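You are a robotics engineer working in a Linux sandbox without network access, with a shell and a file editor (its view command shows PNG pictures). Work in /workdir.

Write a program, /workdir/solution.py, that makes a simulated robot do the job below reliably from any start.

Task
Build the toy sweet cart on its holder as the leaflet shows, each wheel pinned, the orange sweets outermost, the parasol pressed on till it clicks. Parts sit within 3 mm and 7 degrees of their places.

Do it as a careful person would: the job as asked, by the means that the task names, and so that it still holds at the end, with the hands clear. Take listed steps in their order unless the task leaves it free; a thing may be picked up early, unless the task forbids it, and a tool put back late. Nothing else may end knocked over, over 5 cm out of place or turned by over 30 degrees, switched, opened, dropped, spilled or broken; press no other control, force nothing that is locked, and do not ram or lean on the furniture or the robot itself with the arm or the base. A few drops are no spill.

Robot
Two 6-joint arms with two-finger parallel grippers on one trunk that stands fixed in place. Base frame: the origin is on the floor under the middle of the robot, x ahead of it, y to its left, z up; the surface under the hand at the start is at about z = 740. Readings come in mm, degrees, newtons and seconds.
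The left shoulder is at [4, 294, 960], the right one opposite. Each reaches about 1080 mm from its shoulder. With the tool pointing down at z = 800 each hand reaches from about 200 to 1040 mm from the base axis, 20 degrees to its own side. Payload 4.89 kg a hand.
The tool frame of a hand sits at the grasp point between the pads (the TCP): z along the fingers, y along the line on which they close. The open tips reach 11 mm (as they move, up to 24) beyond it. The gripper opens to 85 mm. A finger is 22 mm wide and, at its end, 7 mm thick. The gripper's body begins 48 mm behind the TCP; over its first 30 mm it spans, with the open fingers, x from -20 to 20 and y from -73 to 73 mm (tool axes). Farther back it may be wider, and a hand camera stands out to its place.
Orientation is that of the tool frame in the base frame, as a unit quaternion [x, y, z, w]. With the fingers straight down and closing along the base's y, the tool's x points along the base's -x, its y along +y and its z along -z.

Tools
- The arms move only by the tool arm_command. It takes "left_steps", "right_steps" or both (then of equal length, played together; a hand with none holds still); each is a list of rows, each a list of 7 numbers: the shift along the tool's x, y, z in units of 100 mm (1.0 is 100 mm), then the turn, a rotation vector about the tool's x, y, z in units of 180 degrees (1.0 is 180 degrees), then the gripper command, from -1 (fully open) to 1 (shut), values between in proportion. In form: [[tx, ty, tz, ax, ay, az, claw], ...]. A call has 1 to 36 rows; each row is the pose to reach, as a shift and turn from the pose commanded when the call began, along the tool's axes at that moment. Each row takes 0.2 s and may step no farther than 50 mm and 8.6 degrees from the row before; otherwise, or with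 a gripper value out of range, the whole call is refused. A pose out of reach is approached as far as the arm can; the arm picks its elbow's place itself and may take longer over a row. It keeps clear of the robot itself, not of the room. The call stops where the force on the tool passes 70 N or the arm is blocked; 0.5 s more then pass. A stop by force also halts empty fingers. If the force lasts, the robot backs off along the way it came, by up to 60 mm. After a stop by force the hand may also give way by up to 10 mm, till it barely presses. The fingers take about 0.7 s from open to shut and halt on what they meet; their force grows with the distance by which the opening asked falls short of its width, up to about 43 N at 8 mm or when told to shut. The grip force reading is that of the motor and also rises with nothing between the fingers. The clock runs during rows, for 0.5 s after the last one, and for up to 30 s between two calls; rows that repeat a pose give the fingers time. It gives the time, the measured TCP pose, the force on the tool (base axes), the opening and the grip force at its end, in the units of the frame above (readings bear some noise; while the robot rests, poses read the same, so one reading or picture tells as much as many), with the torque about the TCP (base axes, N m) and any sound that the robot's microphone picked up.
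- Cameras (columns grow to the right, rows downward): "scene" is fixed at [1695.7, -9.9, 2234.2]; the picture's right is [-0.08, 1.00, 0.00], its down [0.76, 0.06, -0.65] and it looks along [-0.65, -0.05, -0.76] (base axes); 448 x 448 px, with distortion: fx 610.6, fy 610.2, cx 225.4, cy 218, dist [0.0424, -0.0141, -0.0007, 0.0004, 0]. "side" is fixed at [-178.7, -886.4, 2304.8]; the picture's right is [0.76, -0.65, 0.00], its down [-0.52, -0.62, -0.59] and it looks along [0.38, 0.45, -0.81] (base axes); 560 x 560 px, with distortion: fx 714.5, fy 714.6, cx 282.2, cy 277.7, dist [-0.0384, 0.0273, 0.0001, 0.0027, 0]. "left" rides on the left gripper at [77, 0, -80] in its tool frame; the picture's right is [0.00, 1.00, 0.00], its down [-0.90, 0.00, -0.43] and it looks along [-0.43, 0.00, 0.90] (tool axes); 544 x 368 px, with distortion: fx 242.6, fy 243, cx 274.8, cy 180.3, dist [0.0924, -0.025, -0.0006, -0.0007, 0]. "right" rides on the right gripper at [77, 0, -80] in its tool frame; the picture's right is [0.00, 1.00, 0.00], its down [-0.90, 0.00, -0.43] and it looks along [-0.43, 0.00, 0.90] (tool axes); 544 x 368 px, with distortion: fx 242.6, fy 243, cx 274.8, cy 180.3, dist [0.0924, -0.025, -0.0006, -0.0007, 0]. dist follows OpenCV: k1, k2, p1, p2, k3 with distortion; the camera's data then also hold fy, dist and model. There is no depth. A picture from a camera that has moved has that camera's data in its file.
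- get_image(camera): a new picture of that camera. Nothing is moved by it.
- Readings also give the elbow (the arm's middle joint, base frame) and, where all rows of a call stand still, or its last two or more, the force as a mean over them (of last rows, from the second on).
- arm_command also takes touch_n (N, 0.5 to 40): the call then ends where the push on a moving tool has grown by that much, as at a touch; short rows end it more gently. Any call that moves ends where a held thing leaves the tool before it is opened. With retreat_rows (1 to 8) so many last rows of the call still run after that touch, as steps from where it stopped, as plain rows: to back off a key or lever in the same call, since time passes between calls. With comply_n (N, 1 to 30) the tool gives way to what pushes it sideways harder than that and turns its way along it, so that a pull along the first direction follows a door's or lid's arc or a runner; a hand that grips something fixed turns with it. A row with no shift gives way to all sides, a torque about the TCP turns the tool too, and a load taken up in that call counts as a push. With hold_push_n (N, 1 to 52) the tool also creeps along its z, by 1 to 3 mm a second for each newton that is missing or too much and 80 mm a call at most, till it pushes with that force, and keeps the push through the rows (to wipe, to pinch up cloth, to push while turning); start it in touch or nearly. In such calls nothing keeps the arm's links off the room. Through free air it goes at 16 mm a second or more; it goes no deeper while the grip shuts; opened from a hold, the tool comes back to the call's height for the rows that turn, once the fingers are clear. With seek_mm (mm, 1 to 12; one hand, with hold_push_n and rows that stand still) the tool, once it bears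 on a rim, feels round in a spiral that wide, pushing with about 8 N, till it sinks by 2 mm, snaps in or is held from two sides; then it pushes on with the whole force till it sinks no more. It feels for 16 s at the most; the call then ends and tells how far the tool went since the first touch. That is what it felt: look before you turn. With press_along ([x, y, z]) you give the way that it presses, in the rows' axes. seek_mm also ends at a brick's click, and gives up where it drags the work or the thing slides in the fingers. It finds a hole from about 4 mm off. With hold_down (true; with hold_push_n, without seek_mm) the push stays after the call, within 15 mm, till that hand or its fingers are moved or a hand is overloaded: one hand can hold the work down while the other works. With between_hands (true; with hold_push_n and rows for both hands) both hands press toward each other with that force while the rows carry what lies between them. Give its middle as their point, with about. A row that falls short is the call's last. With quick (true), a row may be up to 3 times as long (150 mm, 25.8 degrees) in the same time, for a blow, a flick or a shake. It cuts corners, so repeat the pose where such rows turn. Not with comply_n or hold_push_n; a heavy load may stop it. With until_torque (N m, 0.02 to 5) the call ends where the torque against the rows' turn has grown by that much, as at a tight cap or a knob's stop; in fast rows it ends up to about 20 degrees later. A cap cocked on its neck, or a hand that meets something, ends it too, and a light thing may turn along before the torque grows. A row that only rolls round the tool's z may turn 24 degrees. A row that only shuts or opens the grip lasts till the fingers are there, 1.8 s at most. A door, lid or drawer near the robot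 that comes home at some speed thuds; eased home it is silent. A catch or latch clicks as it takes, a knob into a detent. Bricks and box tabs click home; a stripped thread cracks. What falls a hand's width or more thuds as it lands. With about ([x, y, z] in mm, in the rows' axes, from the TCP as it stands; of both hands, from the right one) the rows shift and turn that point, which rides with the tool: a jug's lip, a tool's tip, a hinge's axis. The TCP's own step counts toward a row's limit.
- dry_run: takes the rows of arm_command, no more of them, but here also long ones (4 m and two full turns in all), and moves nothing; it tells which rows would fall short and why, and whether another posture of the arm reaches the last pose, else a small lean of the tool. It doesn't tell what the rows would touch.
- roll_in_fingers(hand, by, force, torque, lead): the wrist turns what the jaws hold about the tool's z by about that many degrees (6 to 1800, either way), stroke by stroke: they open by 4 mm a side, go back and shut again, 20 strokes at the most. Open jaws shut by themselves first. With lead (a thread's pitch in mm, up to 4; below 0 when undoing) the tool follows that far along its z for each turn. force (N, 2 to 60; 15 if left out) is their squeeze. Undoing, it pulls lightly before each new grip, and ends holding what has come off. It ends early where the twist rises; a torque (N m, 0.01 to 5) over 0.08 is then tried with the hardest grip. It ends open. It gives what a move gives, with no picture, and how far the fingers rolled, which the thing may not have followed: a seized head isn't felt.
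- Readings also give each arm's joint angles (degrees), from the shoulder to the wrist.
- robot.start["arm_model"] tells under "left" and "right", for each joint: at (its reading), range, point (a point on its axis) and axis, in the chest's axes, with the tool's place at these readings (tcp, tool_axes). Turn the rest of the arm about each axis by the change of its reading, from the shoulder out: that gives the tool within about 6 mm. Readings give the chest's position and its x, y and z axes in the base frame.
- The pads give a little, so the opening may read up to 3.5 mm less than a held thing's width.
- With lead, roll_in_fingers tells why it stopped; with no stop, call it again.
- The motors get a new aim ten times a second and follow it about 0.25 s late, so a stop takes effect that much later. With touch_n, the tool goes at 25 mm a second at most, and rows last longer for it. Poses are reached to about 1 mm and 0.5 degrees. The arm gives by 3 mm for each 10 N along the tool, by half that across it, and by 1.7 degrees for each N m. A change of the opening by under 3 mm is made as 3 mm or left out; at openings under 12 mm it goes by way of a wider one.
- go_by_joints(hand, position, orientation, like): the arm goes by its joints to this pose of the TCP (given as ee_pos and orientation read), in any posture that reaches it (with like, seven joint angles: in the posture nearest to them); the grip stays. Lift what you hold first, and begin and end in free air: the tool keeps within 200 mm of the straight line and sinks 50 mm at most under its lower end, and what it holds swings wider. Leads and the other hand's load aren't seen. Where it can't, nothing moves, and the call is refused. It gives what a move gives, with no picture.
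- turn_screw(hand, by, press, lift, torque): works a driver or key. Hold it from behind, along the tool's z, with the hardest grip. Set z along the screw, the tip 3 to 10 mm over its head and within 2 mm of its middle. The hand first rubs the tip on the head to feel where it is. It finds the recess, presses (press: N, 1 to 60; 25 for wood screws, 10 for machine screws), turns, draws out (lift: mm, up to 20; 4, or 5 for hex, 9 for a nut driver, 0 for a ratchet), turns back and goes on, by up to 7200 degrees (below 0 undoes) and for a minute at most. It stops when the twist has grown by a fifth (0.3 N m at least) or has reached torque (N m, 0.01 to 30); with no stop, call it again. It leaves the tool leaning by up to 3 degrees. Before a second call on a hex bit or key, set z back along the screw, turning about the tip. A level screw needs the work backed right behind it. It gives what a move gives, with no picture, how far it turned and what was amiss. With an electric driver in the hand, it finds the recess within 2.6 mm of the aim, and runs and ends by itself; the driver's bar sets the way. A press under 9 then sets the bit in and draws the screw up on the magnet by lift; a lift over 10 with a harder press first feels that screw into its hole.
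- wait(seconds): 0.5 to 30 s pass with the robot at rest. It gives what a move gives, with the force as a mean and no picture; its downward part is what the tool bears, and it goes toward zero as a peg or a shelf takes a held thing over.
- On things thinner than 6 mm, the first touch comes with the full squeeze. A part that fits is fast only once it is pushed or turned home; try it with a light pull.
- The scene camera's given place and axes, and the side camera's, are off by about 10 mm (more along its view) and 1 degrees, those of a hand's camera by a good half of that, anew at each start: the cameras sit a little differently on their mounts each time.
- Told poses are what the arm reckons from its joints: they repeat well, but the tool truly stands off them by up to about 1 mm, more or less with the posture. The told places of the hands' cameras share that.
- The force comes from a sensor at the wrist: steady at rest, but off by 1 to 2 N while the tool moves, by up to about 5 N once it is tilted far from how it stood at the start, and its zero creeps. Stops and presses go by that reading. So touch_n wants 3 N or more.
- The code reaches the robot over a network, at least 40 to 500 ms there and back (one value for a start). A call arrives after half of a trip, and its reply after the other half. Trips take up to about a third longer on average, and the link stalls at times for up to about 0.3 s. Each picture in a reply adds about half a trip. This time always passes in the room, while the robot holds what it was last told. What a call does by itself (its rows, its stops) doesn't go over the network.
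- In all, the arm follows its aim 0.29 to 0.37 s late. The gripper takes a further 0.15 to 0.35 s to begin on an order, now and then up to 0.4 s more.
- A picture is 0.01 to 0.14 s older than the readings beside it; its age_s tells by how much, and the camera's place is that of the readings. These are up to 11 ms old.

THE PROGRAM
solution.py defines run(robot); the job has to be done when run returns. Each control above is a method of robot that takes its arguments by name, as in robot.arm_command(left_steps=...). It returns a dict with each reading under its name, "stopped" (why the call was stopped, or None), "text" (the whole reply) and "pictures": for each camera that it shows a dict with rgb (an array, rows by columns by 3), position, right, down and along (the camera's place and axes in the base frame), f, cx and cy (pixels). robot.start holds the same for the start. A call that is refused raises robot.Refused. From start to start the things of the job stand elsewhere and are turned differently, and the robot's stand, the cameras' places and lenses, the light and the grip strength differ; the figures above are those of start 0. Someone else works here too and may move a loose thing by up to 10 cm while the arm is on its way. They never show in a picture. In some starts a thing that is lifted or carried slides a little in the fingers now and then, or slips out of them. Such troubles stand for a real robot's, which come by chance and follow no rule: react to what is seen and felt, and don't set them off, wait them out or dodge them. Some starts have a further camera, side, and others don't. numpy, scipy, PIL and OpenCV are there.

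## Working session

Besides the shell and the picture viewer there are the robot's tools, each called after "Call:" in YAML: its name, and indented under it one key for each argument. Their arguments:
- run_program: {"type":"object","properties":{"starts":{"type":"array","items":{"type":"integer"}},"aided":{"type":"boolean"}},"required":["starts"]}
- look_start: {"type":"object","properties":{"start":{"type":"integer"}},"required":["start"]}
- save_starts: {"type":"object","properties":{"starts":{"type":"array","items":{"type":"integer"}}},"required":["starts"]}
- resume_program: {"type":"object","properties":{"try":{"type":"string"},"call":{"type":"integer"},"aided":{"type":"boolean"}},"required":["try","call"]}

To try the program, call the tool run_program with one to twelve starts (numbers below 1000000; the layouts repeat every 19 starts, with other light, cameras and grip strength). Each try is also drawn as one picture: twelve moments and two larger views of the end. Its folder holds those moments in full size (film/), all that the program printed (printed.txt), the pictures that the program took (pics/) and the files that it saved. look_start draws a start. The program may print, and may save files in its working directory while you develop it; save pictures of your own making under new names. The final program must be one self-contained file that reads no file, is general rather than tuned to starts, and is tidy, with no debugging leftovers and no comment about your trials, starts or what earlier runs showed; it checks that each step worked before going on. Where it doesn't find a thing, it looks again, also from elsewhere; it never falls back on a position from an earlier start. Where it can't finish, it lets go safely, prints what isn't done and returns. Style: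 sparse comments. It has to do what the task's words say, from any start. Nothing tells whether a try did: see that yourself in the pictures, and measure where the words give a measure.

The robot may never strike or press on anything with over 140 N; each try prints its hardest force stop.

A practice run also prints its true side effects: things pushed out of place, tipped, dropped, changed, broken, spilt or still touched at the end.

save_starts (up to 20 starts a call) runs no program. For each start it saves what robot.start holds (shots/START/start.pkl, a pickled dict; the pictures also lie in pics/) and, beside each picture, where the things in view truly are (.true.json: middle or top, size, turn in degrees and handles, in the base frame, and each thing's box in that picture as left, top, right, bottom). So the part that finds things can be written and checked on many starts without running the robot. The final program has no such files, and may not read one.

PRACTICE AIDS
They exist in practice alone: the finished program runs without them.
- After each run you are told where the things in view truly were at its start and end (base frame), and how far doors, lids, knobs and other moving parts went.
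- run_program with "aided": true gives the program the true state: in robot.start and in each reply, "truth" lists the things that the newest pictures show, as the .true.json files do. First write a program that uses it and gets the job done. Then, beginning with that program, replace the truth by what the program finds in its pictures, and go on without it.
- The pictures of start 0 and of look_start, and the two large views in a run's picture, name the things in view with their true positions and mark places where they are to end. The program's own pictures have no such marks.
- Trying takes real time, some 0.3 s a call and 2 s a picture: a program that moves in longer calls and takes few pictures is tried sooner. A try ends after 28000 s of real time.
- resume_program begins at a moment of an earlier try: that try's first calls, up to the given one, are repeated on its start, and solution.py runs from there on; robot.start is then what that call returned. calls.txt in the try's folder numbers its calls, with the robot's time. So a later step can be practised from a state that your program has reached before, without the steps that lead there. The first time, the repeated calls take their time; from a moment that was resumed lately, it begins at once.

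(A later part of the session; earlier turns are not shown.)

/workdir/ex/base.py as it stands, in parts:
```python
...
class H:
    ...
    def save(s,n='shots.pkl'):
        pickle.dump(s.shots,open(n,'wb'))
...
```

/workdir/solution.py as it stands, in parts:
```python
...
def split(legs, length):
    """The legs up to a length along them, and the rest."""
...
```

Call:
run_program:
  starts: [63,64,65,66,67,68,69,70,71,72,73,74]

```text
start 63: the program ran to its end; ended at 996 s after 516 calls; force stops 0; side effects: none; picture: runs/017_start63/film.png
truly, at the start (base frame, mm): cart wheel middle [419.0, -90.0, 768.0], turned 81.0 degrees; brass linchpin middle [629.0, 53.0, 746.0], turned 50.0 degrees; cart wheel middle [481.0, 395.0, 768.0], turned -164.0 degrees; brass linchpin middle [486.0, -54.0, 746.0], turned 159.0 degrees; cart wheel middle [498.0, -397.0, 768.0], turned 45.0 degrees; brass linchpin middle [582.0, -372.0, 746.0], turned -67.0 degrees; cart wheel middle [407.0, -367.0, 768.0], turned 101.0 degrees; brass linchpin middle [667.0, -145.0, 746.0], turned 39.0 degrees; long cart board middle [715.0, 161.0, 756.0], turned 35.0 degrees; long cart board middle [388.0, 239.0, 756.0], turned 94.0 degrees; short cart board middle [539.0, 107.0, 756.0], turned -153.0 degrees; short cart board middle [760.0, 52.0, 756.0], turned -163.0 degrees; orange plaster sweet middle [425.0, -142.0, 761.0], turned -96.0 degrees; white plaster sweet middle [735.0, -194.0, 761.0], turned 102.0 degrees; white plaster sweet middle [625.0, -235.0, 761.0], turned 176.0 degrees; orange plaster sweet middle [608.0, -149.0, 761.0], turned 103.0 degrees
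truly, at the end (base frame, mm): cart wheel middle [517.0, -88.0, 794.0], turned 90.0 degrees; brass linchpin middle [633.0, -106.0, 803.0], turned -117.0 degrees; cart wheel middle [517.0, 46.0, 794.0], turned -90.0 degrees; brass linchpin middle [632.0, 64.0, 803.0], turned 11.0 degrees; cart wheel middle [632.0, -87.0, 794.0], turned -90.0 degrees; brass linchpin middle [516.0, -106.0, 803.0], turned -179.0 degrees; cart wheel middle [632.0, 46.0, 794.0], turned -90.0 degrees; brass linchpin middle [516.0, 65.0, 803.0], turned 0.0 degrees; long cart board middle [574.0, 16.0, 828.0], turned -180.0 degrees; long cart board middle [574.0, -58.0, 828.0], turned 180.0 degrees; short cart board middle [482.0, -21.0, 828.0], turned -90.0 degrees; short cart board middle [666.0, -20.0, 828.0], turned -90.0 degrees; orange plaster sweet middle [511.0, -21.0, 833.0], turned 8.0 degrees; white plaster sweet middle [604.0, -21.0, 833.0], turned 177.0 degrees; white plaster sweet middle [544.0, -21.0, 833.0], turned -95.0 degrees; orange plaster sweet middle [638.0, -20.0, 833.0], turned 0.0 degrees

start 64: the program ran to its end; ended at 1009 s after 540 calls; force stops 0; side effects: none; picture: runs/017_start64/film.png
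truly, at the start (base frame, mm): cart wheel middle [458.0, -112.0, 768.0], turned -15.0 degrees; brass linchpin middle [699.0, 55.0, 746.0], turned 40.0 degrees; cart wheel middle [833.0, 312.0, 768.0], turned -146.0 degrees; brass linchpin middle [442.0, 183.0, 746.0], turned -44.0 degrees; cart wheel middle [464.0, 41.0, 768.0], turned 130.0 degrees; brass linchpin middle [617.0, -323.0, 746.0], turned 19.0 degrees; cart wheel middle [554.0, -164.0, 768.0], turned 44.0 degrees; brass linchpin middle [593.0, -370.0, 746.0], turned -44.0 degrees; long cart board middle [749.0, -11.0, 756.0], turned 81.0 degrees; long cart board middle [662.0, 407.0, 756.0], turned 42.0 degrees; short cart board middle [827.0, 222.0, 756.0], turned 180.0 degrees; short cart board middle [492.0, 349.0, 756.0], turned -69.0 degrees; orange plaster sweet middle [631.0, -177.0, 761.0], turned -104.0 degrees; white plaster sweet middle [716.0, -154.0, 761.0], turned 117.0 degrees; white plaster sweet middle [603.0, 118.0, 761.0], turned 16.0 degrees; orange plaster sweet middle [664.0, -330.0, 761.0], turned 134.0 degrees
truly, at the end (base frame, mm): cart wheel middle [567.0, -86.0, 794.0], turned -90.0 degrees; brass linchpin middle [682.0, -105.0, 803.0], turned -41.0 degrees; cart wheel middle [683.0, 46.0, 794.0], turned 90.0 degrees; brass linchpin middle [567.0, 65.0, 803.0], turned 2.0 degrees; cart wheel middle [567.0, 46.0, 794.0], turned 89.0 degrees; brass linchpin middle [566.0, -106.0, 803.0], turned -176.0 degrees; cart wheel middle [683.0, -86.0, 794.0], turned -90.0 degrees; brass linchpin middle [683.0, 66.0, 803.0], turned -11.0 degrees; long cart board middle [624.0, -56.0, 828.0], turned 180.0 degrees; long cart board middle [625.0, 18.0, 828.0], turned 0.0 degrees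; short cart board middle [716.0, -20.0, 828.0], turned 90.0 degrees; short cart board middle [532.0, -19.0, 828.0], turned 90.0 degrees; orange plaster sweet middle [688.0, -20.0, 833.0], turned -101.0 degrees; white plaster sweet middle [594.0, -20.0, 833.0], turned -132.0 degrees; white plaster sweet middle [655.0, -19.0, 833.0], turned 56.0 degrees; orange plaster sweet middle [560.0, -20.0, 833.0], turned -61.0 degrees
The pin: it isn't in the fingers.

start 65: the program ran to its end; ended at 1128 s after 569 calls; force stops 0; side effects: none; picture: runs/017_start65/film.png
truly, at the start (base frame, mm): cart wheel middle [497.0, 234.0, 768.0], turned -108.0 degrees; brass linchpin middle [634.0, -6.0, 746.0], turned -166.0 degrees; cart wheel middle [504.0, 319.0, 768.0], turned -153.0 degrees; brass linchpin middle [597.0, 38.0, 746.0], turned -77.0 degrees; cart wheel middle [796.0, -53.0, 768.0], turned -176.0 degrees; brass linchpin middle [664.0, -354.0, 746.0], turned -35.0 degrees; cart wheel middle [485.0, 96.0, 768.0], turned -79.0 degrees; brass linchpin middle [561.0, -4.0, 746.0], turned 133.0 degrees; long cart board middle [540.0, 115.0, 756.0], turned -94.0 degrees; long cart board middle [735.0, 545.0, 756.0], turned -2.0 degrees; short cart board middle [876.0, 167.0, 756.0], turned -45.0 degrees; short cart board middle [833.0, 450.0, 756.0], turned 64.0 degrees; orange plaster sweet middle [635.0, 265.0, 761.0], turned 53.0 degrees; white plaster sweet middle [810.0, 73.0, 761.0], turned 116.0 degrees; white plaster sweet middle [772.0, 156.0, 761.0], turned 21.0 degrees; orange plaster sweet middle [741.0, -24.0, 761.0], turned 179.0 degrees
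truly, at the end (base frame, mm): cart wheel middle [617.0, 197.0, 794.0], turned 90.0 degrees; brass linchpin middle [734.0, 215.0, 803.0], turned -9.0 degrees; cart wheel middle [734.0, 196.0, 794.0], turned -90.0 degrees; brass linchpin middle [734.0, 45.0, 803.0], turned 171.0 degrees; cart wheel middle [733.0, 64.0, 794.0], turned -90.0 degrees; brass linchpin middle [618.0, 44.0, 803.0], turned 171.0 degrees; cart wheel middle [617.0, 64.0, 794.0], turned 90.0 degrees; brass linchpin middle [617.0, 216.0, 803.0], turned -63.0 degrees; long cart board middle [676.0, 93.0, 828.0], turned 180.0 degrees; long cart board middle [675.0, 167.0, 828.0], turned 0.0 degrees; short cart board middle [767.0, 131.0, 828.0], turned -90.0 degrees; short cart board middle [583.0, 130.0, 828.0], turned 90.0 degrees; orange plaster sweet middle [739.0, 129.0, 833.0], turned -1.0 degrees; white plaster sweet middle [645.0, 131.0, 833.0], turned 15.0 degrees; white plaster sweet middle [705.0, 130.0, 833.0], turned 117.0 degrees; orange plaster sweet middle [612.0, 130.0, 833.0], turned -126.0 degrees
The orange sweet: no free way.
The orange sweet: it isn't in the fingers.
The pin: it slipped out.

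start 66: the program ran to its end; ended at 897 s after 466 calls; force stops 0; side effects: none; picture: runs/017_start66/film.png
truly, at the start (base frame, mm): cart wheel middle [646.0, 529.0, 768.0], turned 151.0 degrees; brass linchpin middle [643.0, 121.0, 746.0], turned 79.0 degrees; cart wheel middle [591.0, 479.0, 768.0], turned 172.0 degrees; brass linchpin middle [865.0, 224.0, 746.0], turned -123.0 degrees; cart wheel middle [517.0, 133.0, 768.0], turned -10.0 degrees; brass linchpin middle [804.0, -243.0, 746.0], turned 54.0 degrees; cart wheel middle [942.0, -188.0, 768.0], turned -142.0 degrees; brass linchpin middle [533.0, -169.0, 746.0], turned 117.0 degrees; long cart board middle [777.0, 490.0, 756.0], turned -1.0 degrees; long cart board middle [897.0, 344.0, 756.0], turned -81.0 degrees; short cart board middle [572.0, 139.0, 756.0], turned 44.0 degrees; short cart board middle [847.0, -67.0, 756.0], turned 16.0 degrees; orange plaster sweet middle [842.0, -117.0, 761.0], turned 101.0 degrees; white plaster sweet middle [558.0, -3.0, 761.0], turned 177.0 degrees; white plaster sweet middle [693.0, -123.0, 761.0], turned -164.0 degrees; orange plaster sweet middle [723.0, -239.0, 761.0], turned -107.0 degrees
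truly, at the end (base frame, mm): cart wheel middle [667.0, 14.0, 794.0], turned -89.0 degrees; brass linchpin middle [783.0, 166.0, 803.0], turned 7.0 degrees; cart wheel middle [783.0, 147.0, 794.0], turned -90.0 degrees; brass linchpin middle [667.0, 166.0, 803.0], turned -3.0 degrees; cart wheel middle [667.0, 147.0, 794.0], turned -90.0 degrees; brass linchpin middle [783.0, -4.0, 803.0], turned -180.0 degrees; cart wheel middle [783.0, 15.0, 794.0], turned -90.0 degrees; brass linchpin middle [667.0, -5.0, 803.0], turned -178.0 degrees; long cart board middle [725.0, 44.0, 828.0], turned 0.0 degrees; long cart board middle [724.0, 118.0, 828.0], turned -180.0 degrees; short cart board middle [632.0, 81.0, 828.0], turned -90.0 degrees; short cart board middle [818.0, 81.0, 828.0], turned 90.0 degrees; orange plaster sweet middle [788.0, 81.0, 833.0], turned 159.0 degrees; white plaster sweet middle [695.0, 81.0, 833.0], turned -94.0 degrees; white plaster sweet middle [754.0, 81.0, 833.0], turned -14.0 degrees; orange plaster sweet middle [661.0, 81.0, 833.0], turned -80.0 degrees

start 67: the program ran to its end; ended at 1016 s after 508 calls; force stops 0; side effects: none; picture: runs/017_start67/film.png
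truly, at the start (base frame, mm): cart wheel middle [663.0, 175.0, 768.0], turned 3.0 degrees; brass linchpin middle [605.0, -63.0, 746.0], turned -101.0 degrees; cart wheel middle [555.0, 196.0, 768.0], turned -39.0 degrees; brass linchpin middle [807.0, -24.0, 746.0], turned 55.0 degrees; cart wheel middle [702.0, -211.0, 768.0], turned 105.0 degrees; brass linchpin middle [680.0, -58.0, 746.0], turned -70.0 degrees; cart wheel middle [836.0, -193.0, 768.0], turned -150.0 degrees; brass linchpin middle [623.0, -332.0, 746.0], turned -147.0 degrees; long cart board middle [906.0, 374.0, 756.0], turned -70.0 degrees; long cart board middle [760.0, 279.0, 765.0], turned -87.0 degrees; short cart board middle [882.0, 226.0, 756.0], turned 3.0 degrees; short cart board middle [807.0, 459.0, 756.0], turned 150.0 degrees; orange plaster sweet middle [746.0, 117.0, 761.0], turned -71.0 degrees; white plaster sweet middle [874.0, 27.0, 761.0], turned -96.0 degrees; white plaster sweet middle [561.0, 28.0, 761.0], turned -124.0 degrees; orange plaster sweet middle [901.0, 86.0, 761.0], turned -52.0 degrees
truly, at the end (base frame, mm): cart wheel middle [668.0, 96.0, 794.0], turned 90.0 degrees; brass linchpin middle [668.0, -56.0, 803.0], turned 171.0 degrees; cart wheel middle [784.0, 96.0, 794.0], turned -90.0 degrees; brass linchpin middle [668.0, 115.0, 803.0], turned -9.0 degrees; cart wheel middle [668.0, -37.0, 794.0], turned -90.0 degrees; brass linchpin middle [784.0, 115.0, 803.0], turned 47.0 degrees; cart wheel middle [784.0, -37.0, 794.0], turned -90.0 degrees; brass linchpin middle [784.0, -56.0, 803.0], turned -179.0 degrees; long cart board middle [725.0, -8.0, 828.0], turned -180.0 degrees; long cart board middle [726.0, 66.0, 828.0], turned 0.0 degrees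; short cart board middle [634.0, 30.0, 828.0], turned -90.0 degrees; short cart board middle [817.0, 29.0, 828.0], turned -90.0 degrees; orange plaster sweet middle [790.0, 29.0, 833.0], turned 35.0 degrees; white plaster sweet middle [756.0, 30.0, 833.0], turned 158.0 degrees; white plaster sweet middle [696.0, 30.0, 833.0], turned 171.0 degrees; orange plaster sweet middle [662.0, 29.0, 833.0], turned 22.0 degrees

start 68: the program ran to its end; ended at 952 s after 485 calls; force stops 0; side effects: none; picture: runs/017_start68/film.png
truly, at the start (base frame, mm): cart wheel middle [464.0, 68.0, 768.0], turned 19.0 degrees; brass linchpin middle [483.0, -7.0, 746.0], turned -50.0 degrees; cart wheel middle [809.0, 293.0, 768.0], turned 125.0 degrees; brass linchpin middle [442.0, 302.0, 746.0], turned -4.0 degrees; cart wheel middle [463.0, -524.0, 768.0], turned -43.0 degrees; brass linchpin middle [717.0, -125.0, 746.0], turned -42.0 degrees; cart wheel middle [433.0, -213.0, 768.0], turned 23.0 degrees; brass linchpin middle [624.0, 112.0, 746.0], turned -1.0 degrees; long cart board middle [718.0, 171.0, 756.0], turned -161.0 degrees; long cart board middle [553.0, 382.0, 756.0], turned 128.0 degrees; short cart board middle [805.0, 47.0, 756.0], turned -172.0 degrees; short cart board middle [672.0, 99.0, 756.0], turned 69.0 degrees; orange plaster sweet middle [443.0, -313.0, 761.0], turned 155.0 degrees; white plaster sweet middle [688.0, -248.0, 761.0], turned -130.0 degrees; white plaster sweet middle [746.0, -28.0, 761.0], turned -42.0 degrees; orange plaster sweet middle [812.0, -346.0, 761.0], turned 141.0 degrees
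truly, at the end (base frame, mm): cart wheel middle [567.0, 47.0, 794.0], turned 90.0 degrees; brass linchpin middle [567.0, 66.0, 803.0], turned -2.0 degrees; cart wheel middle [683.0, 47.0, 794.0], turned 90.0 degrees; brass linchpin middle [567.0, -105.0, 803.0], turned -74.0 degrees; cart wheel middle [683.0, -86.0, 794.0], turned -90.0 degrees; brass linchpin middle [683.0, 66.0, 803.0], turned -2.0 degrees; cart wheel middle [567.0, -86.0, 794.0], turned -90.0 degrees; brass linchpin middle [683.0, -105.0, 803.0], turned 174.0 degrees; long cart board middle [626.0, -56.0, 828.0], turned 0.0 degrees; long cart board middle [625.0, 18.0, 828.0], turned 0.0 degrees; short cart board middle [717.0, -19.0, 828.0], turned 90.0 degrees; short cart board middle [533.0, -19.0, 828.0], turned 90.0 degrees; orange plaster sweet middle [561.0, -19.0, 833.0], turned -41.0 degrees; white plaster sweet middle [655.0, -19.0, 833.0], turned -49.0 degrees; white plaster sweet middle [595.0, -19.0, 833.0], turned -169.0 degrees; orange plaster sweet middle [689.0, -19.0, 833.0], turned -7.0 degrees
The pin: it isn't in the fingers.

start 69: the program ran to its end; ended at 919 s after 507 calls; force stops 0; side effects: none; picture: runs/017_start69/film.png
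truly, at the start (base frame, mm): cart wheel middle [533.0, -74.0, 768.0], turned -41.0 degrees; brass linchpin middle [863.0, 62.0, 746.0], turned -146.0 degrees; cart wheel middle [569.0, 105.0, 768.0], turned -169.0 degrees; brass linchpin middle [887.0, 125.0, 746.0], turned 170.0 degrees; cart wheel middle [865.0, -171.0, 768.0], turned 166.0 degrees; brass linchpin middle [601.0, -116.0, 746.0], turned 122.0 degrees; cart wheel middle [580.0, -403.0, 768.0], turned 115.0 degrees; brass linchpin middle [812.0, -208.0, 746.0], turned -56.0 degrees; long cart board middle [837.0, 272.0, 765.0], turned -94.0 degrees; long cart board middle [792.0, 275.0, 765.0], turned -94.0 degrees; short cart board middle [903.0, 310.0, 756.0], turned -104.0 degrees; short cart board middle [546.0, 181.0, 756.0], turned 96.0 degrees; orange plaster sweet middle [794.0, 152.0, 761.0], turned 0.0 degrees; white plaster sweet middle [584.0, 43.0, 761.0], turned 176.0 degrees; white plaster sweet middle [771.0, -156.0, 761.0], turned -139.0 degrees; orange plaster sweet middle [771.0, 77.0, 761.0], turned -59.0 degrees
truly, at the end (base frame, mm): cart wheel middle [667.0, -86.0, 794.0], turned -90.0 degrees; brass linchpin middle [667.0, -105.0, 803.0], turned -175.0 degrees; cart wheel middle [783.0, 47.0, 794.0], turned -90.0 degrees; brass linchpin middle [783.0, 66.0, 803.0], turned 0.0 degrees; cart wheel middle [783.0, -86.0, 794.0], turned -90.0 degrees; brass linchpin middle [667.0, 66.0, 803.0], turned -12.0 degrees; cart wheel middle [667.0, 47.0, 794.0], turned 90.0 degrees; brass linchpin middle [783.0, -105.0, 803.0], turned 175.0 degrees; long cart board middle [725.0, -56.0, 828.0], turned 0.0 degrees; long cart board middle [724.0, 18.0, 828.0], turned -180.0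 degrees; short cart board middle [816.0, -19.0, 828.0], turned 90.0 degrees; short cart board middle [633.0, -19.0, 828.0], turned -90.0 degrees; orange plaster sweet middle [789.0, -19.0, 833.0], turned -50.0 degrees; white plaster sweet middle [695.0, -19.0, 833.0], turned -32.0 degrees; white plaster sweet middle [756.0, -20.0, 833.0], turned -83.0 degrees; orange plaster sweet middle [661.0, -19.0, 833.0], turned -136.0 degrees

start 70: the program ran to its end; ended at 1150 s after 525 calls; force stops 0; side effects: none; picture: runs/017_start70/film.png
truly, at the start (base frame, mm): cart wheel middle [387.0, 159.0, 768.0], turned -2.0 degrees; brass linchpin middle [403.0, 59.0, 746.0], turned -72.0 degrees; cart wheel middle [481.0, 339.0, 768.0], turned 128.0 degrees; brass linchpin middle [577.0, 25.0, 746.0], turned 57.0 degrees; cart wheel middle [397.0, -439.0, 768.0], turned -39.0 degrees; brass linchpin middle [732.0, -156.0, 746.0], turned -171.0 degrees; cart wheel middle [584.0, -242.0, 768.0], turned 5.0 degrees; brass linchpin middle [497.0, 53.0, 746.0], turned -40.0 degrees; long cart board middle [703.0, 218.0, 765.0], turned -88.0 degrees; long cart board middle [704.0, 62.0, 756.0], turned 14.0 degrees; short cart board middle [448.0, 23.0, 756.0], turned 108.0 degrees; short cart board middle [429.0, -163.0, 756.0], turned 74.0 degrees; orange plaster sweet middle [382.0, -98.0, 761.0], turned 133.0 degrees; white plaster sweet middle [699.0, -242.0, 761.0], turned 60.0 degrees; white plaster sweet middle [749.0, -55.0, 761.0], turned -31.0 degrees; orange plaster sweet middle [391.0, -260.0, 761.0], turned 68.0 degrees
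truly, at the end (base frame, mm): cart wheel middle [634.0, -3.0, 794.0], turned 90.0 degrees; brass linchpin middle [518.0, 16.0, 803.0], turned -7.0 degrees; cart wheel middle [518.0, -3.0, 794.0], turned -90.0 degrees; brass linchpin middle [634.0, -155.0, 803.0], turned 169.0 degrees; cart wheel middle [518.0, -136.0, 794.0], turned -90.0 degrees; brass linchpin middle [634.0, 16.0, 803.0], turned -11.0 degrees; cart wheel middle [634.0, -136.0, 794.0], turned 90.0 degrees; brass linchpin middle [517.0, -154.0, 803.0], turned 20.0 degrees; long cart board middle [576.0, -32.0, 828.0], turned -180.0 degrees; long cart board middle [576.0, -106.0, 828.0], turned 0.0 degrees; short cart board middle [483.0, -69.0, 828.0], turned 91.0 degrees; short cart board middle [668.0, -70.0, 828.0], turned 90.0 degrees; orange plaster sweet middle [512.0, -69.0, 833.0], turned -149.0 degrees; white plaster sweet middle [545.0, -69.0, 833.0], turned -91.0 degrees; white plaster sweet middle [606.0, -69.0, 833.0], turned -39.0 degrees; orange plaster sweet middle [639.0, -69.0, 833.0], turned 40.0 degrees
The pin: it isn't in the fingers.

start 71: the program ran to its end; ended at 1134 s after 584 calls; force stops 0; side effects: none; picture: runs/017_start71/film.png
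truly, at the start (base frame, mm): cart wheel middle [857.0, 268.0, 768.0], turned -72.0 degrees; brass linchpin middle [489.0, 81.0, 746.0], turned -170.0 degrees; cart wheel middle [454.0, 432.0, 768.0], turned 177.0 degrees; brass linchpin middle [468.0, 129.0, 746.0], turned -8.0 degrees; cart wheel middle [462.0, -367.0, 768.0], turned -71.0 degrees; brass linchpin middle [649.0, 40.0, 746.0], turned -62.0 degrees; cart wheel middle [652.0, -177.0, 768.0], turned -167.0 degrees; brass linchpin middle [556.0, -187.0, 746.0], turned -51.0 degrees; long cart board middle [701.0, 269.0, 756.0], turned 95.0 degrees; long cart board middle [641.0, 144.0, 756.0], turned 3.0 degrees; short cart board middle [698.0, 435.0, 756.0], turned -111.0 degrees; short cart board middle [537.0, 343.0, 756.0], turned 80.0 degrees; orange plaster sweet middle [410.0, 71.0, 761.0], turned -83.0 degrees; white plaster sweet middle [568.0, -136.0, 761.0], turned 93.0 degrees; white plaster sweet middle [621.0, -73.0, 761.0], turned 136.0 degrees; orange plaster sweet middle [420.0, -25.0, 761.0], turned 27.0 degrees
truly, at the end (base frame, mm): cart wheel middle [633.0, 96.0, 794.0], turned -90.0 degrees; brass linchpin middle [632.0, 115.0, 803.0], turned 43.0 degrees; cart wheel middle [517.0, 96.0, 794.0], turned -90.0 degrees; brass linchpin middle [516.0, -56.0, 803.0], turned -172.0 degrees; cart wheel middle [517.0, -37.0, 794.0], turned -90.0 degrees; brass linchpin middle [517.0, 115.0, 803.0], turned 43.0 degrees; cart wheel middle [633.0, -37.0, 794.0], turned -90.0 degrees; brass linchpin middle [633.0, -56.0, 803.0], turned -179.0 degrees; long cart board middle [575.0, -8.0, 828.0], turned 0.0 degrees; long cart board middle [575.0, 67.0, 828.0], turned 0.0 degrees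; short cart board middle [666.0, 29.0, 828.0], turned 90.0 degrees; short cart board middle [482.0, 29.0, 828.0], turned -90.0 degrees; orange plaster sweet middle [511.0, 29.0, 833.0], turned -145.0 degrees; white plaster sweet middle [545.0, 30.0, 833.0], turned -164.0 degrees; white plaster sweet middle [605.0, 29.0, 833.0], turned 13.0 degrees; orange plaster sweet middle [638.0, 30.0, 833.0], turned -135.0 degrees

start 72: the program ran to its end; ended at 918 s after 504 calls; force stops 0; side effects: none; picture: runs/017_start72/film.png
truly, at the start (base frame, mm): cart wheel middle [643.0, 403.0, 768.0], turned -180.0 degrees; brass linchpin middle [837.0, 355.0, 746.0], turned 99.0 degrees; cart wheel middle [571.0, 335.0, 768.0], turned 77.0 degrees; brass linchpin middle [634.0, 48.0, 746.0], turned 100.0 degrees; cart wheel middle [785.0, -164.0, 768.0], turned 102.0 degrees; brass linchpin middle [696.0, -196.0, 746.0], turned -173.0 degrees; cart wheel middle [848.0, -244.0, 768.0], turned -62.0 degrees; brass linchpin middle [852.0, -152.0, 746.0], turned 10.0 degrees; long cart board middle [837.0, 204.0, 765.0], turned -82.0 degrees; long cart board middle [792.0, 198.0, 765.0], turned -82.0 degrees; short cart board middle [542.0, 201.0, 756.0], turned 60.0 degrees; short cart board middle [885.0, 16.0, 756.0], turned 58.0 degrees; orange plaster sweet middle [626.0, -56.0, 761.0], turned 97.0 degrees; white plaster sweet middle [528.0, 8.0, 761.0], turned -63.0 degrees; white plaster sweet middle [576.0, 89.0, 761.0], turned -167.0 degrees; orange plaster sweet middle [711.0, -134.0, 761.0], turned 133.0 degrees
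truly, at the end (base frame, mm): cart wheel middle [782.0, 46.0, 794.0], turned 90.0 degrees; brass linchpin middle [782.0, 64.0, 803.0], turned -9.0 degrees; cart wheel middle [666.0, 46.0, 794.0], turned 90.0 degrees; brass linchpin middle [666.0, -106.0, 803.0], turned 171.0 degrees; cart wheel middle [782.0, -88.0, 794.0], turned -90.0 degrees; brass linchpin middle [667.0, 64.0, 803.0], turned 11.0 degrees; cart wheel middle [666.0, -88.0, 794.0], turned 90.0 degrees; brass linchpin middle [782.0, -107.0, 803.0], turned 176.0 degrees; long cart board middle [724.0, -58.0, 828.0], turned 0.0 degrees; long cart board middle [724.0, 16.0, 828.0], turned 0.0 degrees; short cart board middle [632.0, -21.0, 828.0], turned -90.0 degrees; short cart board middle [816.0, -21.0, 828.0], turned -90.0 degrees; orange plaster sweet middle [788.0, -22.0, 833.0], turned 87.0 degrees; white plaster sweet middle [694.0, -21.0, 833.0], turned 41.0 degrees; white plaster sweet middle [755.0, -21.0, 833.0], turned -14.0 degrees; orange plaster sweet middle [660.0, -21.0, 833.0], turned 40.0 degrees

start 73: the program ran to its end; ended at 982 s after 522 calls; force stops 0; side effects: none; picture: runs/017_start73/film.png
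truly, at the start (base frame, mm): cart wheel middle [536.0, 421.0, 768.0], turned 108.0 degrees; brass linchpin middle [547.0, 480.0, 746.0], turned 49.0 degrees; cart wheel middle [624.0, 330.0, 768.0], turned -164.0 degrees; brass linchpin middle [491.0, 277.0, 746.0], turned -97.0 degrees; cart wheel middle [786.0, -68.0, 768.0], turned 17.0 degrees; brass linchpin middle [873.0, -94.0, 746.0], turned 96.0 degrees; cart wheel middle [625.0, -62.0, 768.0], turned -8.0 degrees; brass linchpin middle [546.0, -386.0, 746.0], turned 164.0 degrees; long cart board middle [830.0, 164.0, 756.0], turned -137.0 degrees; long cart board middle [642.0, 496.0, 756.0], turned 57.0 degrees; short cart board middle [619.0, 165.0, 756.0], turned -112.0 degrees; short cart board middle [825.0, 268.0, 756.0], turned 39.0 degrees; orange plaster sweet middle [700.0, -212.0, 761.0], turned 95.0 degrees; white plaster sweet middle [528.0, 35.0, 761.0], turned -132.0 degrees; white plaster sweet middle [736.0, 175.0, 761.0], turned -176.0 degrees; orange plaster sweet middle [678.0, -145.0, 761.0], turned 75.0 degrees
truly, at the end (base frame, mm): cart wheel middle [618.0, 146.0, 794.0], turned -90.0 degrees; brass linchpin middle [618.0, 166.0, 803.0], turned -1.0 degrees; cart wheel middle [734.0, 147.0, 794.0], turned 90.0 degrees; brass linchpin middle [618.0, -5.0, 803.0], turned -180.0 degrees; cart wheel middle [734.0, 14.0, 794.0], turned 90.0 degrees; brass linchpin middle [733.0, -5.0, 803.0], turned -173.0 degrees; cart wheel middle [618.0, 14.0, 794.0], turned 90.0 degrees; brass linchpin middle [734.0, 166.0, 803.0], turned 9.0 degrees; long cart board middle [675.0, 118.0, 828.0], turned 0.0 degrees; long cart board middle [676.0, 44.0, 828.0], turned -180.0 degrees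; short cart board middle [583.0, 81.0, 828.0], turned -90.0 degrees; short cart board middle [768.0, 81.0, 828.0], turned -90.0 degrees; orange plaster sweet middle [611.0, 80.0, 833.0], turned 63.0 degrees; white plaster sweet middle [706.0, 81.0, 833.0], turned 33.0 degrees; white plaster sweet middle [646.0, 81.0, 833.0], turned 58.0 degrees; orange plaster sweet middle [740.0, 81.0, 833.0], turned 151.0 degrees
The short board: the robot is in its own way.

start 74: the program ran to its end; ended at 1010 s after 529 calls; force stops 0; side effects: none; picture: runs/017_start74/film.png
truly, at the start (base frame, mm): cart wheel middle [788.0, 339.0, 768.0], turned -159.0 degrees; brass linchpin middle [502.0, -41.0, 746.0], turned -95.0 degrees; cart wheel middle [757.0, 158.0, 768.0], turned -135.0 degrees; brass linchpin middle [504.0, 124.0, 746.0], turned 45.0 degrees; cart wheel middle [426.0, -72.0, 768.0], turned -114.0 degrees; brass linchpin middle [566.0, -121.0, 746.0], turned 109.0 degrees; cart wheel middle [694.0, -181.0, 768.0], turned 110.0 degrees; brass linchpin middle [452.0, 106.0, 746.0], turned 147.0 degrees; long cart board middle [598.0, 180.0, 756.0], turned 9.0 degrees; long cart board middle [615.0, 302.0, 765.0], turned -84.0 degrees; short cart board middle [385.0, 88.0, 756.0], turned 49.0 degrees; short cart board middle [502.0, 429.0, 756.0], turned 116.0 degrees; orange plaster sweet middle [396.0, -140.0, 761.0], turned -135.0 degrees; white plaster sweet middle [602.0, -170.0, 761.0], turned -150.0 degrees; white plaster sweet middle [761.0, 5.0, 761.0], turned 100.0 degrees; orange plaster sweet middle [397.0, -239.0, 761.0], turned -172.0 degrees
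truly, at the end (base frame, mm): cart wheel middle [517.0, 96.0, 794.0], turned 90.0 degrees; brass linchpin middle [517.0, -56.0, 803.0], turned 171.0 degrees; cart wheel middle [633.0, 97.0, 794.0], turned 90.0 degrees; brass linchpin middle [634.0, 116.0, 803.0], turned -23.0 degrees; cart wheel middle [518.0, -37.0, 794.0], turned 90.0 degrees; cart wheel middle [634.0, -36.0, 794.0], turned 90.0 degrees; brass linchpin middle [634.0, -55.0, 803.0], turned -171.0 degrees; long cart board middle [576.0, 67.0, 828.0], turned 0.0 degrees; long cart board middle [575.0, -7.0, 828.0], turned -180.0 degrees; short cart board middle [483.0, 30.0, 828.0], turned -90.0 degrees; short cart board middle [668.0, 30.0, 828.0], turned -90.0 degrees; orange plaster sweet middle [512.0, 30.0, 833.0], turned 60.0 degrees; white plaster sweet middle [546.0, 30.0, 833.0], turned 154.0 degrees; white plaster sweet middle [605.0, 30.0, 833.0], turned 118.0 degrees; orange plaster sweet middle [639.0, 31.0, 833.0], turned 163.0 degrees; parasol pole middle [576.0, 30.0, 872.0], turned 143.0 degrees
The pin: it slipped out.
The pin: it isn't in the fingers.
```

```bash
cd /workdir; cmp solution.py /tmp/final1.py && echo same; ls runs | tail -20; ls runs/017_start74 runs/017_start74/film; ls runs/017_start74/pics | tail -10; for d in runs/017_start*; do echo $d; grep -i -n "click\|snap\|thud\|crack" $d/calls.txt | tail -4; done
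```

```text
same
016_start52
016_start56
016_start57
016_start58
016_start59
016_start60
016_start61
016_start62
017_start63
017_start64
017_start65
017_start66
017_start67
017_start68
017_start69
017_start70
017_start71
017_start72
017_start73
017_start74
runs/017_start74:
calls.txt
film
film.png
pics
printed.txt
solution.py

runs/017_start74/film:
00_0s.png
01_43s.png
02_70s.png
03_136s.png
04_192s.png
05_240s.png
06_338s.png
07_425s.png
08_589s.png
09_818s.png
10_907s.png
11_1010s.png
571_right.json
571_right.png
573_right.json
573_right.png
575_right.json
575_right.png
577_right.json
577_right.png
579_right.json
579_right.png
runs/017_start63
runs/017_start64
runs/017_start65
runs/017_start66
runs/017_start67
runs/017_start68
runs/017_start69
runs/017_start70
runs/017_start71
runs/017_start72
runs/017_start73
runs/017_start74
```

```bash
cd /workdir; tail -25 runs/017_start74/calls.txt | cut -c1-220; echo; cat runs/017_start74/printed.txt; grep -n -i "click\|sound" solution.py
```

```text
505 960.0 s get_image
506 963.6 s arm_command
507 965.6 s arm_command
508 968.0 s arm_command
509 973.0 s arm_command
510 974.8 s arm_command
511 976.0 s arm_command
512 976.1 s get_image
513 978.0 s arm_command
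514 978.2 s get_image
515 980.4 s arm_command
516 983.3 s arm_command
517 986.2 s arm_command
518 987.7 s arm_command
519 989.7 s arm_command
520 989.9 s get_image
521 992.0 s arm_command
522 992.2 s get_image
523 995.3 s arm_command
524 995.7 s get_image
525 999.4 s arm_command
526 999.6 s get_image
527 1003.1 s arm_command
528 1003.2 s get_image
529 1010.1 s arm_command

The pin: it slipped out.
The pin: it isn't in the fingers.
254:        self.clicked = False
268:        self.clicked |= any(sound in reply.get("text", "").partition("heard:")[2] for sound in ("snap", "click"))
1981:            if not hand.clicked:
1983:        if not hand.clicked:
1985:            raise Trouble("it didn't click")
1991:        hand.clicked = False
2001:        flush = hand.clicked or (hand.tool[:3, 3] - home[:3, 3]) @ unit(stop.rise) < 2
```

View /workdir/runs/017_start74/film.png

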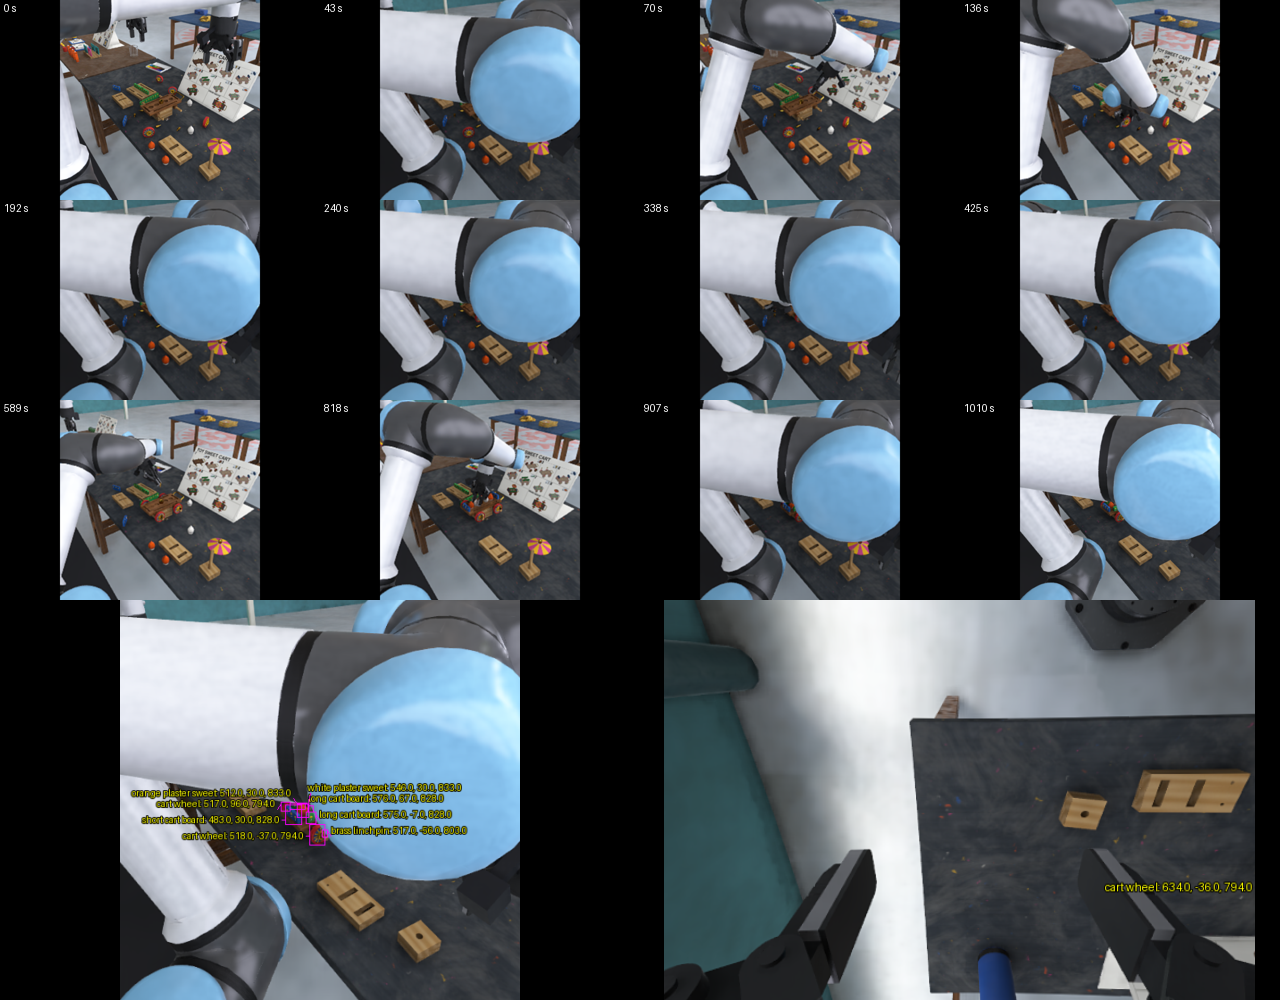

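```bash
cd /workdir; sed -n 1955,2110p solution.py; cat > /tmp/mont.py <<'E'
import sys,glob
from PIL import Image, ImageDraw
def last(d,n):
    f=sorted(glob.glob(d+'/pics/*.png'))
    return f[-n:]
ds=sys.argv[2:]
W,H=544,368
im=Image.new('RGB',(W*4,H*len(ds)))
for r,d in enumerate(ds):
    for c,f in enumerate(last(d,4)):
        p=Image.open(f).convert('RGB')
        ImageDraw.Draw(p).text((4,4),f.split('runs/')[1],fill=(255,255,0))
        im.paste(p,(c*W,r*H))
im.save(sys.argv[1])
E
python3 /tmp/mont.py /tmp/m74.png runs/017_start74 runs/017_start73 runs/017_start72
```

```text
            across = np.cross(up, Z)
        levels = []
        for a, b in pokes:
            levels.append(poke(seat.play * (a * np.cross(across, up) + b * across)))
            # A part that has slid down in the fingers meets both the rim and the bottom early.
            slide = np.clip(max(level for level, _ in levels) - seat.depth, 0, 5.5)
            entered = min(seat.depth - 4.8, 0.72 * seat.depth) + slide
            lowest, offset = min(levels, key=lambda level: level[0])
            if lowest < entered:
                break
        if left() > lowest + 2:
            poke(offset)
        for force in (8, 12, 12) if left() < max(entered, 4 + slide) else ():
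            if left() > 2:
                side = hand.force - free
                offset = offset + 0.15 * (side - up * (side @ up))
                hand.move(moved(home, offset + up * (left() + 1)), moved(home, offset - up * 5),
                          pace=2.5, touch_n=force)
        # Within a deep seat, a part that has slid is home without having met the rim.
        if left() < max(3.8 + slide, min(seat.depth - 6, 6.5)) or (seat.kind is PARASOL and left() < entered):
            return True
        hand.move(moved(home, offset + up * seat.travel), pace=5)
        return False

    def press_on(self, hand, home):
        for force in (20, 30, 40):
            if not hand.clicked:
                hand.move(moved(home, -19 * Z), pace=2, touch_n=force)
        if not hand.clicked:
            hand.move(moved(home, 30 * Z), pace=5)
            raise Trouble("it didn't click")

    def mount(self, hand, stop, seat):
        part = hand.held
        near = self.bring(hand, stop, 15)
        self.walk(hand, near, moved(stop.place @ inv(hand.load.place), stop.rise), guard=6, pace=5)
        hand.clicked = False
        # A poke that misses may tip the part in the fingers, so it is sighted anew after a few.
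        for pokes in np.array_split(POKES, 7 if seat.kind is WHEEL else 2):
            home = self.line_up(hand, seat, inv(self.chassis.place @ seat.place) @ stop.place)
            if self.insert(hand, seat, home, pokes):
                break
        else:
            raise Trouble("it doesn't go in")
        if seat.kind is PARASOL:
            self.press_on(hand, home)
        flush = hand.clicked or (hand.tool[:3, 3] - home[:3, 3]) @ unit(stop.rise) < 2
        part.seat, seat.part = seat, part
        self.let_go(hand, stop)
        self.confirm(part, [hand.picture()] if flush else [])

    def rake(self, move):
        hand, stop, pushed = move.hand, move.leave, move.pushed
        self.walk(hand, self.bring(hand, stop, 40), stop.tool, guard=6, pace=5)
        hand.move(moved(stop.tool, move.push), pace=2.5, touch_n=6)
        way = hand.tool[:3, 3] - stop.tool[:3, 3]
        self.walk(hand, [-5 * unit(move.push)], pace=5)
        pushed.place = moved(pushed.place, way * (1, 1, 0))
        pushed.failures.append(None)
        self.put_away(move, [pushed])
        self.find_again(pushed)

    def put_away(self, move, shunned=()):
        self.back_out(move.hand)
        takes = [(0, move.hand, move.take)] * (move.take.grasp.rest is not None)
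        found = Planner(self.hands, self.things).aside(move.part, takes=takes, shunned=shunned)
        self.set_down(move.hand, found[1].leave if found else move.take)

    def release(self, hand):
        """Lowers what is held till it touches, and lets go."""
        if hand.holds():
            hand.move(moved(hand.aim, Z * (TABLE + 12 - hand.aim[2, 3])), pace=5, touch_n=4)
        if hand.held is not None:
            hand.held.place = hand.tool @ hand.load.place
            hand.held, hand.load = None, None
            hand.grip(hand.grasp.width + 10)

    def recover(self, move):
        """Sets down what is still held, and looks where things are now."""
        if move.hand.holds():
            with suppress(Trouble):
                self.put_away(move)
        self.release(move.hand)
        if move.part.seat is None and move.part in self.things:
            self.look_about(move.part)
        if move.pushed in self.things:
            self.find_again(move.pushed)

    def carry_out(self, move):
        self.moves += 1
        if self.moves > 70:
            raise Trouble("too many things went wrong")
        try:
            if not self.take(move):
                return
            if move.seat:
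                self.mount(move.hand, move.leave, move.seat)
            elif move.pushed:
                self.rake(move)
            else:
                self.set_down(move.hand, move.leave)
        except Trouble as trouble:
            print(f"The {move.part.kind.name}: {trouble}.")
            move.part.failures.append((move.hand, move.take.grasp))
            if move.pushed:
                move.pushed.failures.append(None)
            self.recover(move)

    def review(self):
        """Looks the cart over from several sides."""
        views = self.look_round(self.chassis.place[:3, 3] + 90 * Z, 4, 270, subject=self.chassis)
        for seat in sum(self.steps, []):
            if seat.part is not None:
                self.confirm(seat.part, views)

    def clear_off(self):
        for hand in self.hands:
            with suppress(Trouble):
                self.release(hand)
        for hand in self.hands * 2:
            with suppress(Trouble):
                self.park(hand)

    def open_seats(self):
        """The empty seats of the first step that isn't done."""
        return next(filter(None, ([seat for seat in seats if seat.part is None] for seats in self.steps)), [])

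    def take_stock(self, kinds):
        """Looks afresh for the loose parts of some kinds, and for whatever has moved near them."""
        for hand in self.hands:
            hand.barred.clear()
        for part in [t for t in self.things if t.kind in kinds and t.seat is None]:
            part.asides = 0
            self.look_about(part)

    def build(self):
        self.survey()
        while move := Planner(self.hands, self.things).early_move(self.steps):
            self.carry_out(move)
        impasses = 0
        while seats := self.open_seats():
            kinds = {seat.kind for seat in seats}
            for kind in kinds:
                if self.missing(kind):
                    self.find_anywhere(Thing(kind, pose()))
            if move := Planner(self.hands, self.things).next_move(seats):
                self.carry_out(move)
            elif (impasses := impasses + 1) < 3:
                self.take_stock(kinds)
            else:
                raise Trouble(f"no way to fit the next {seats[0].kind.name}")
            if not self.open_seats():
                self.review()


def run(robot):
```

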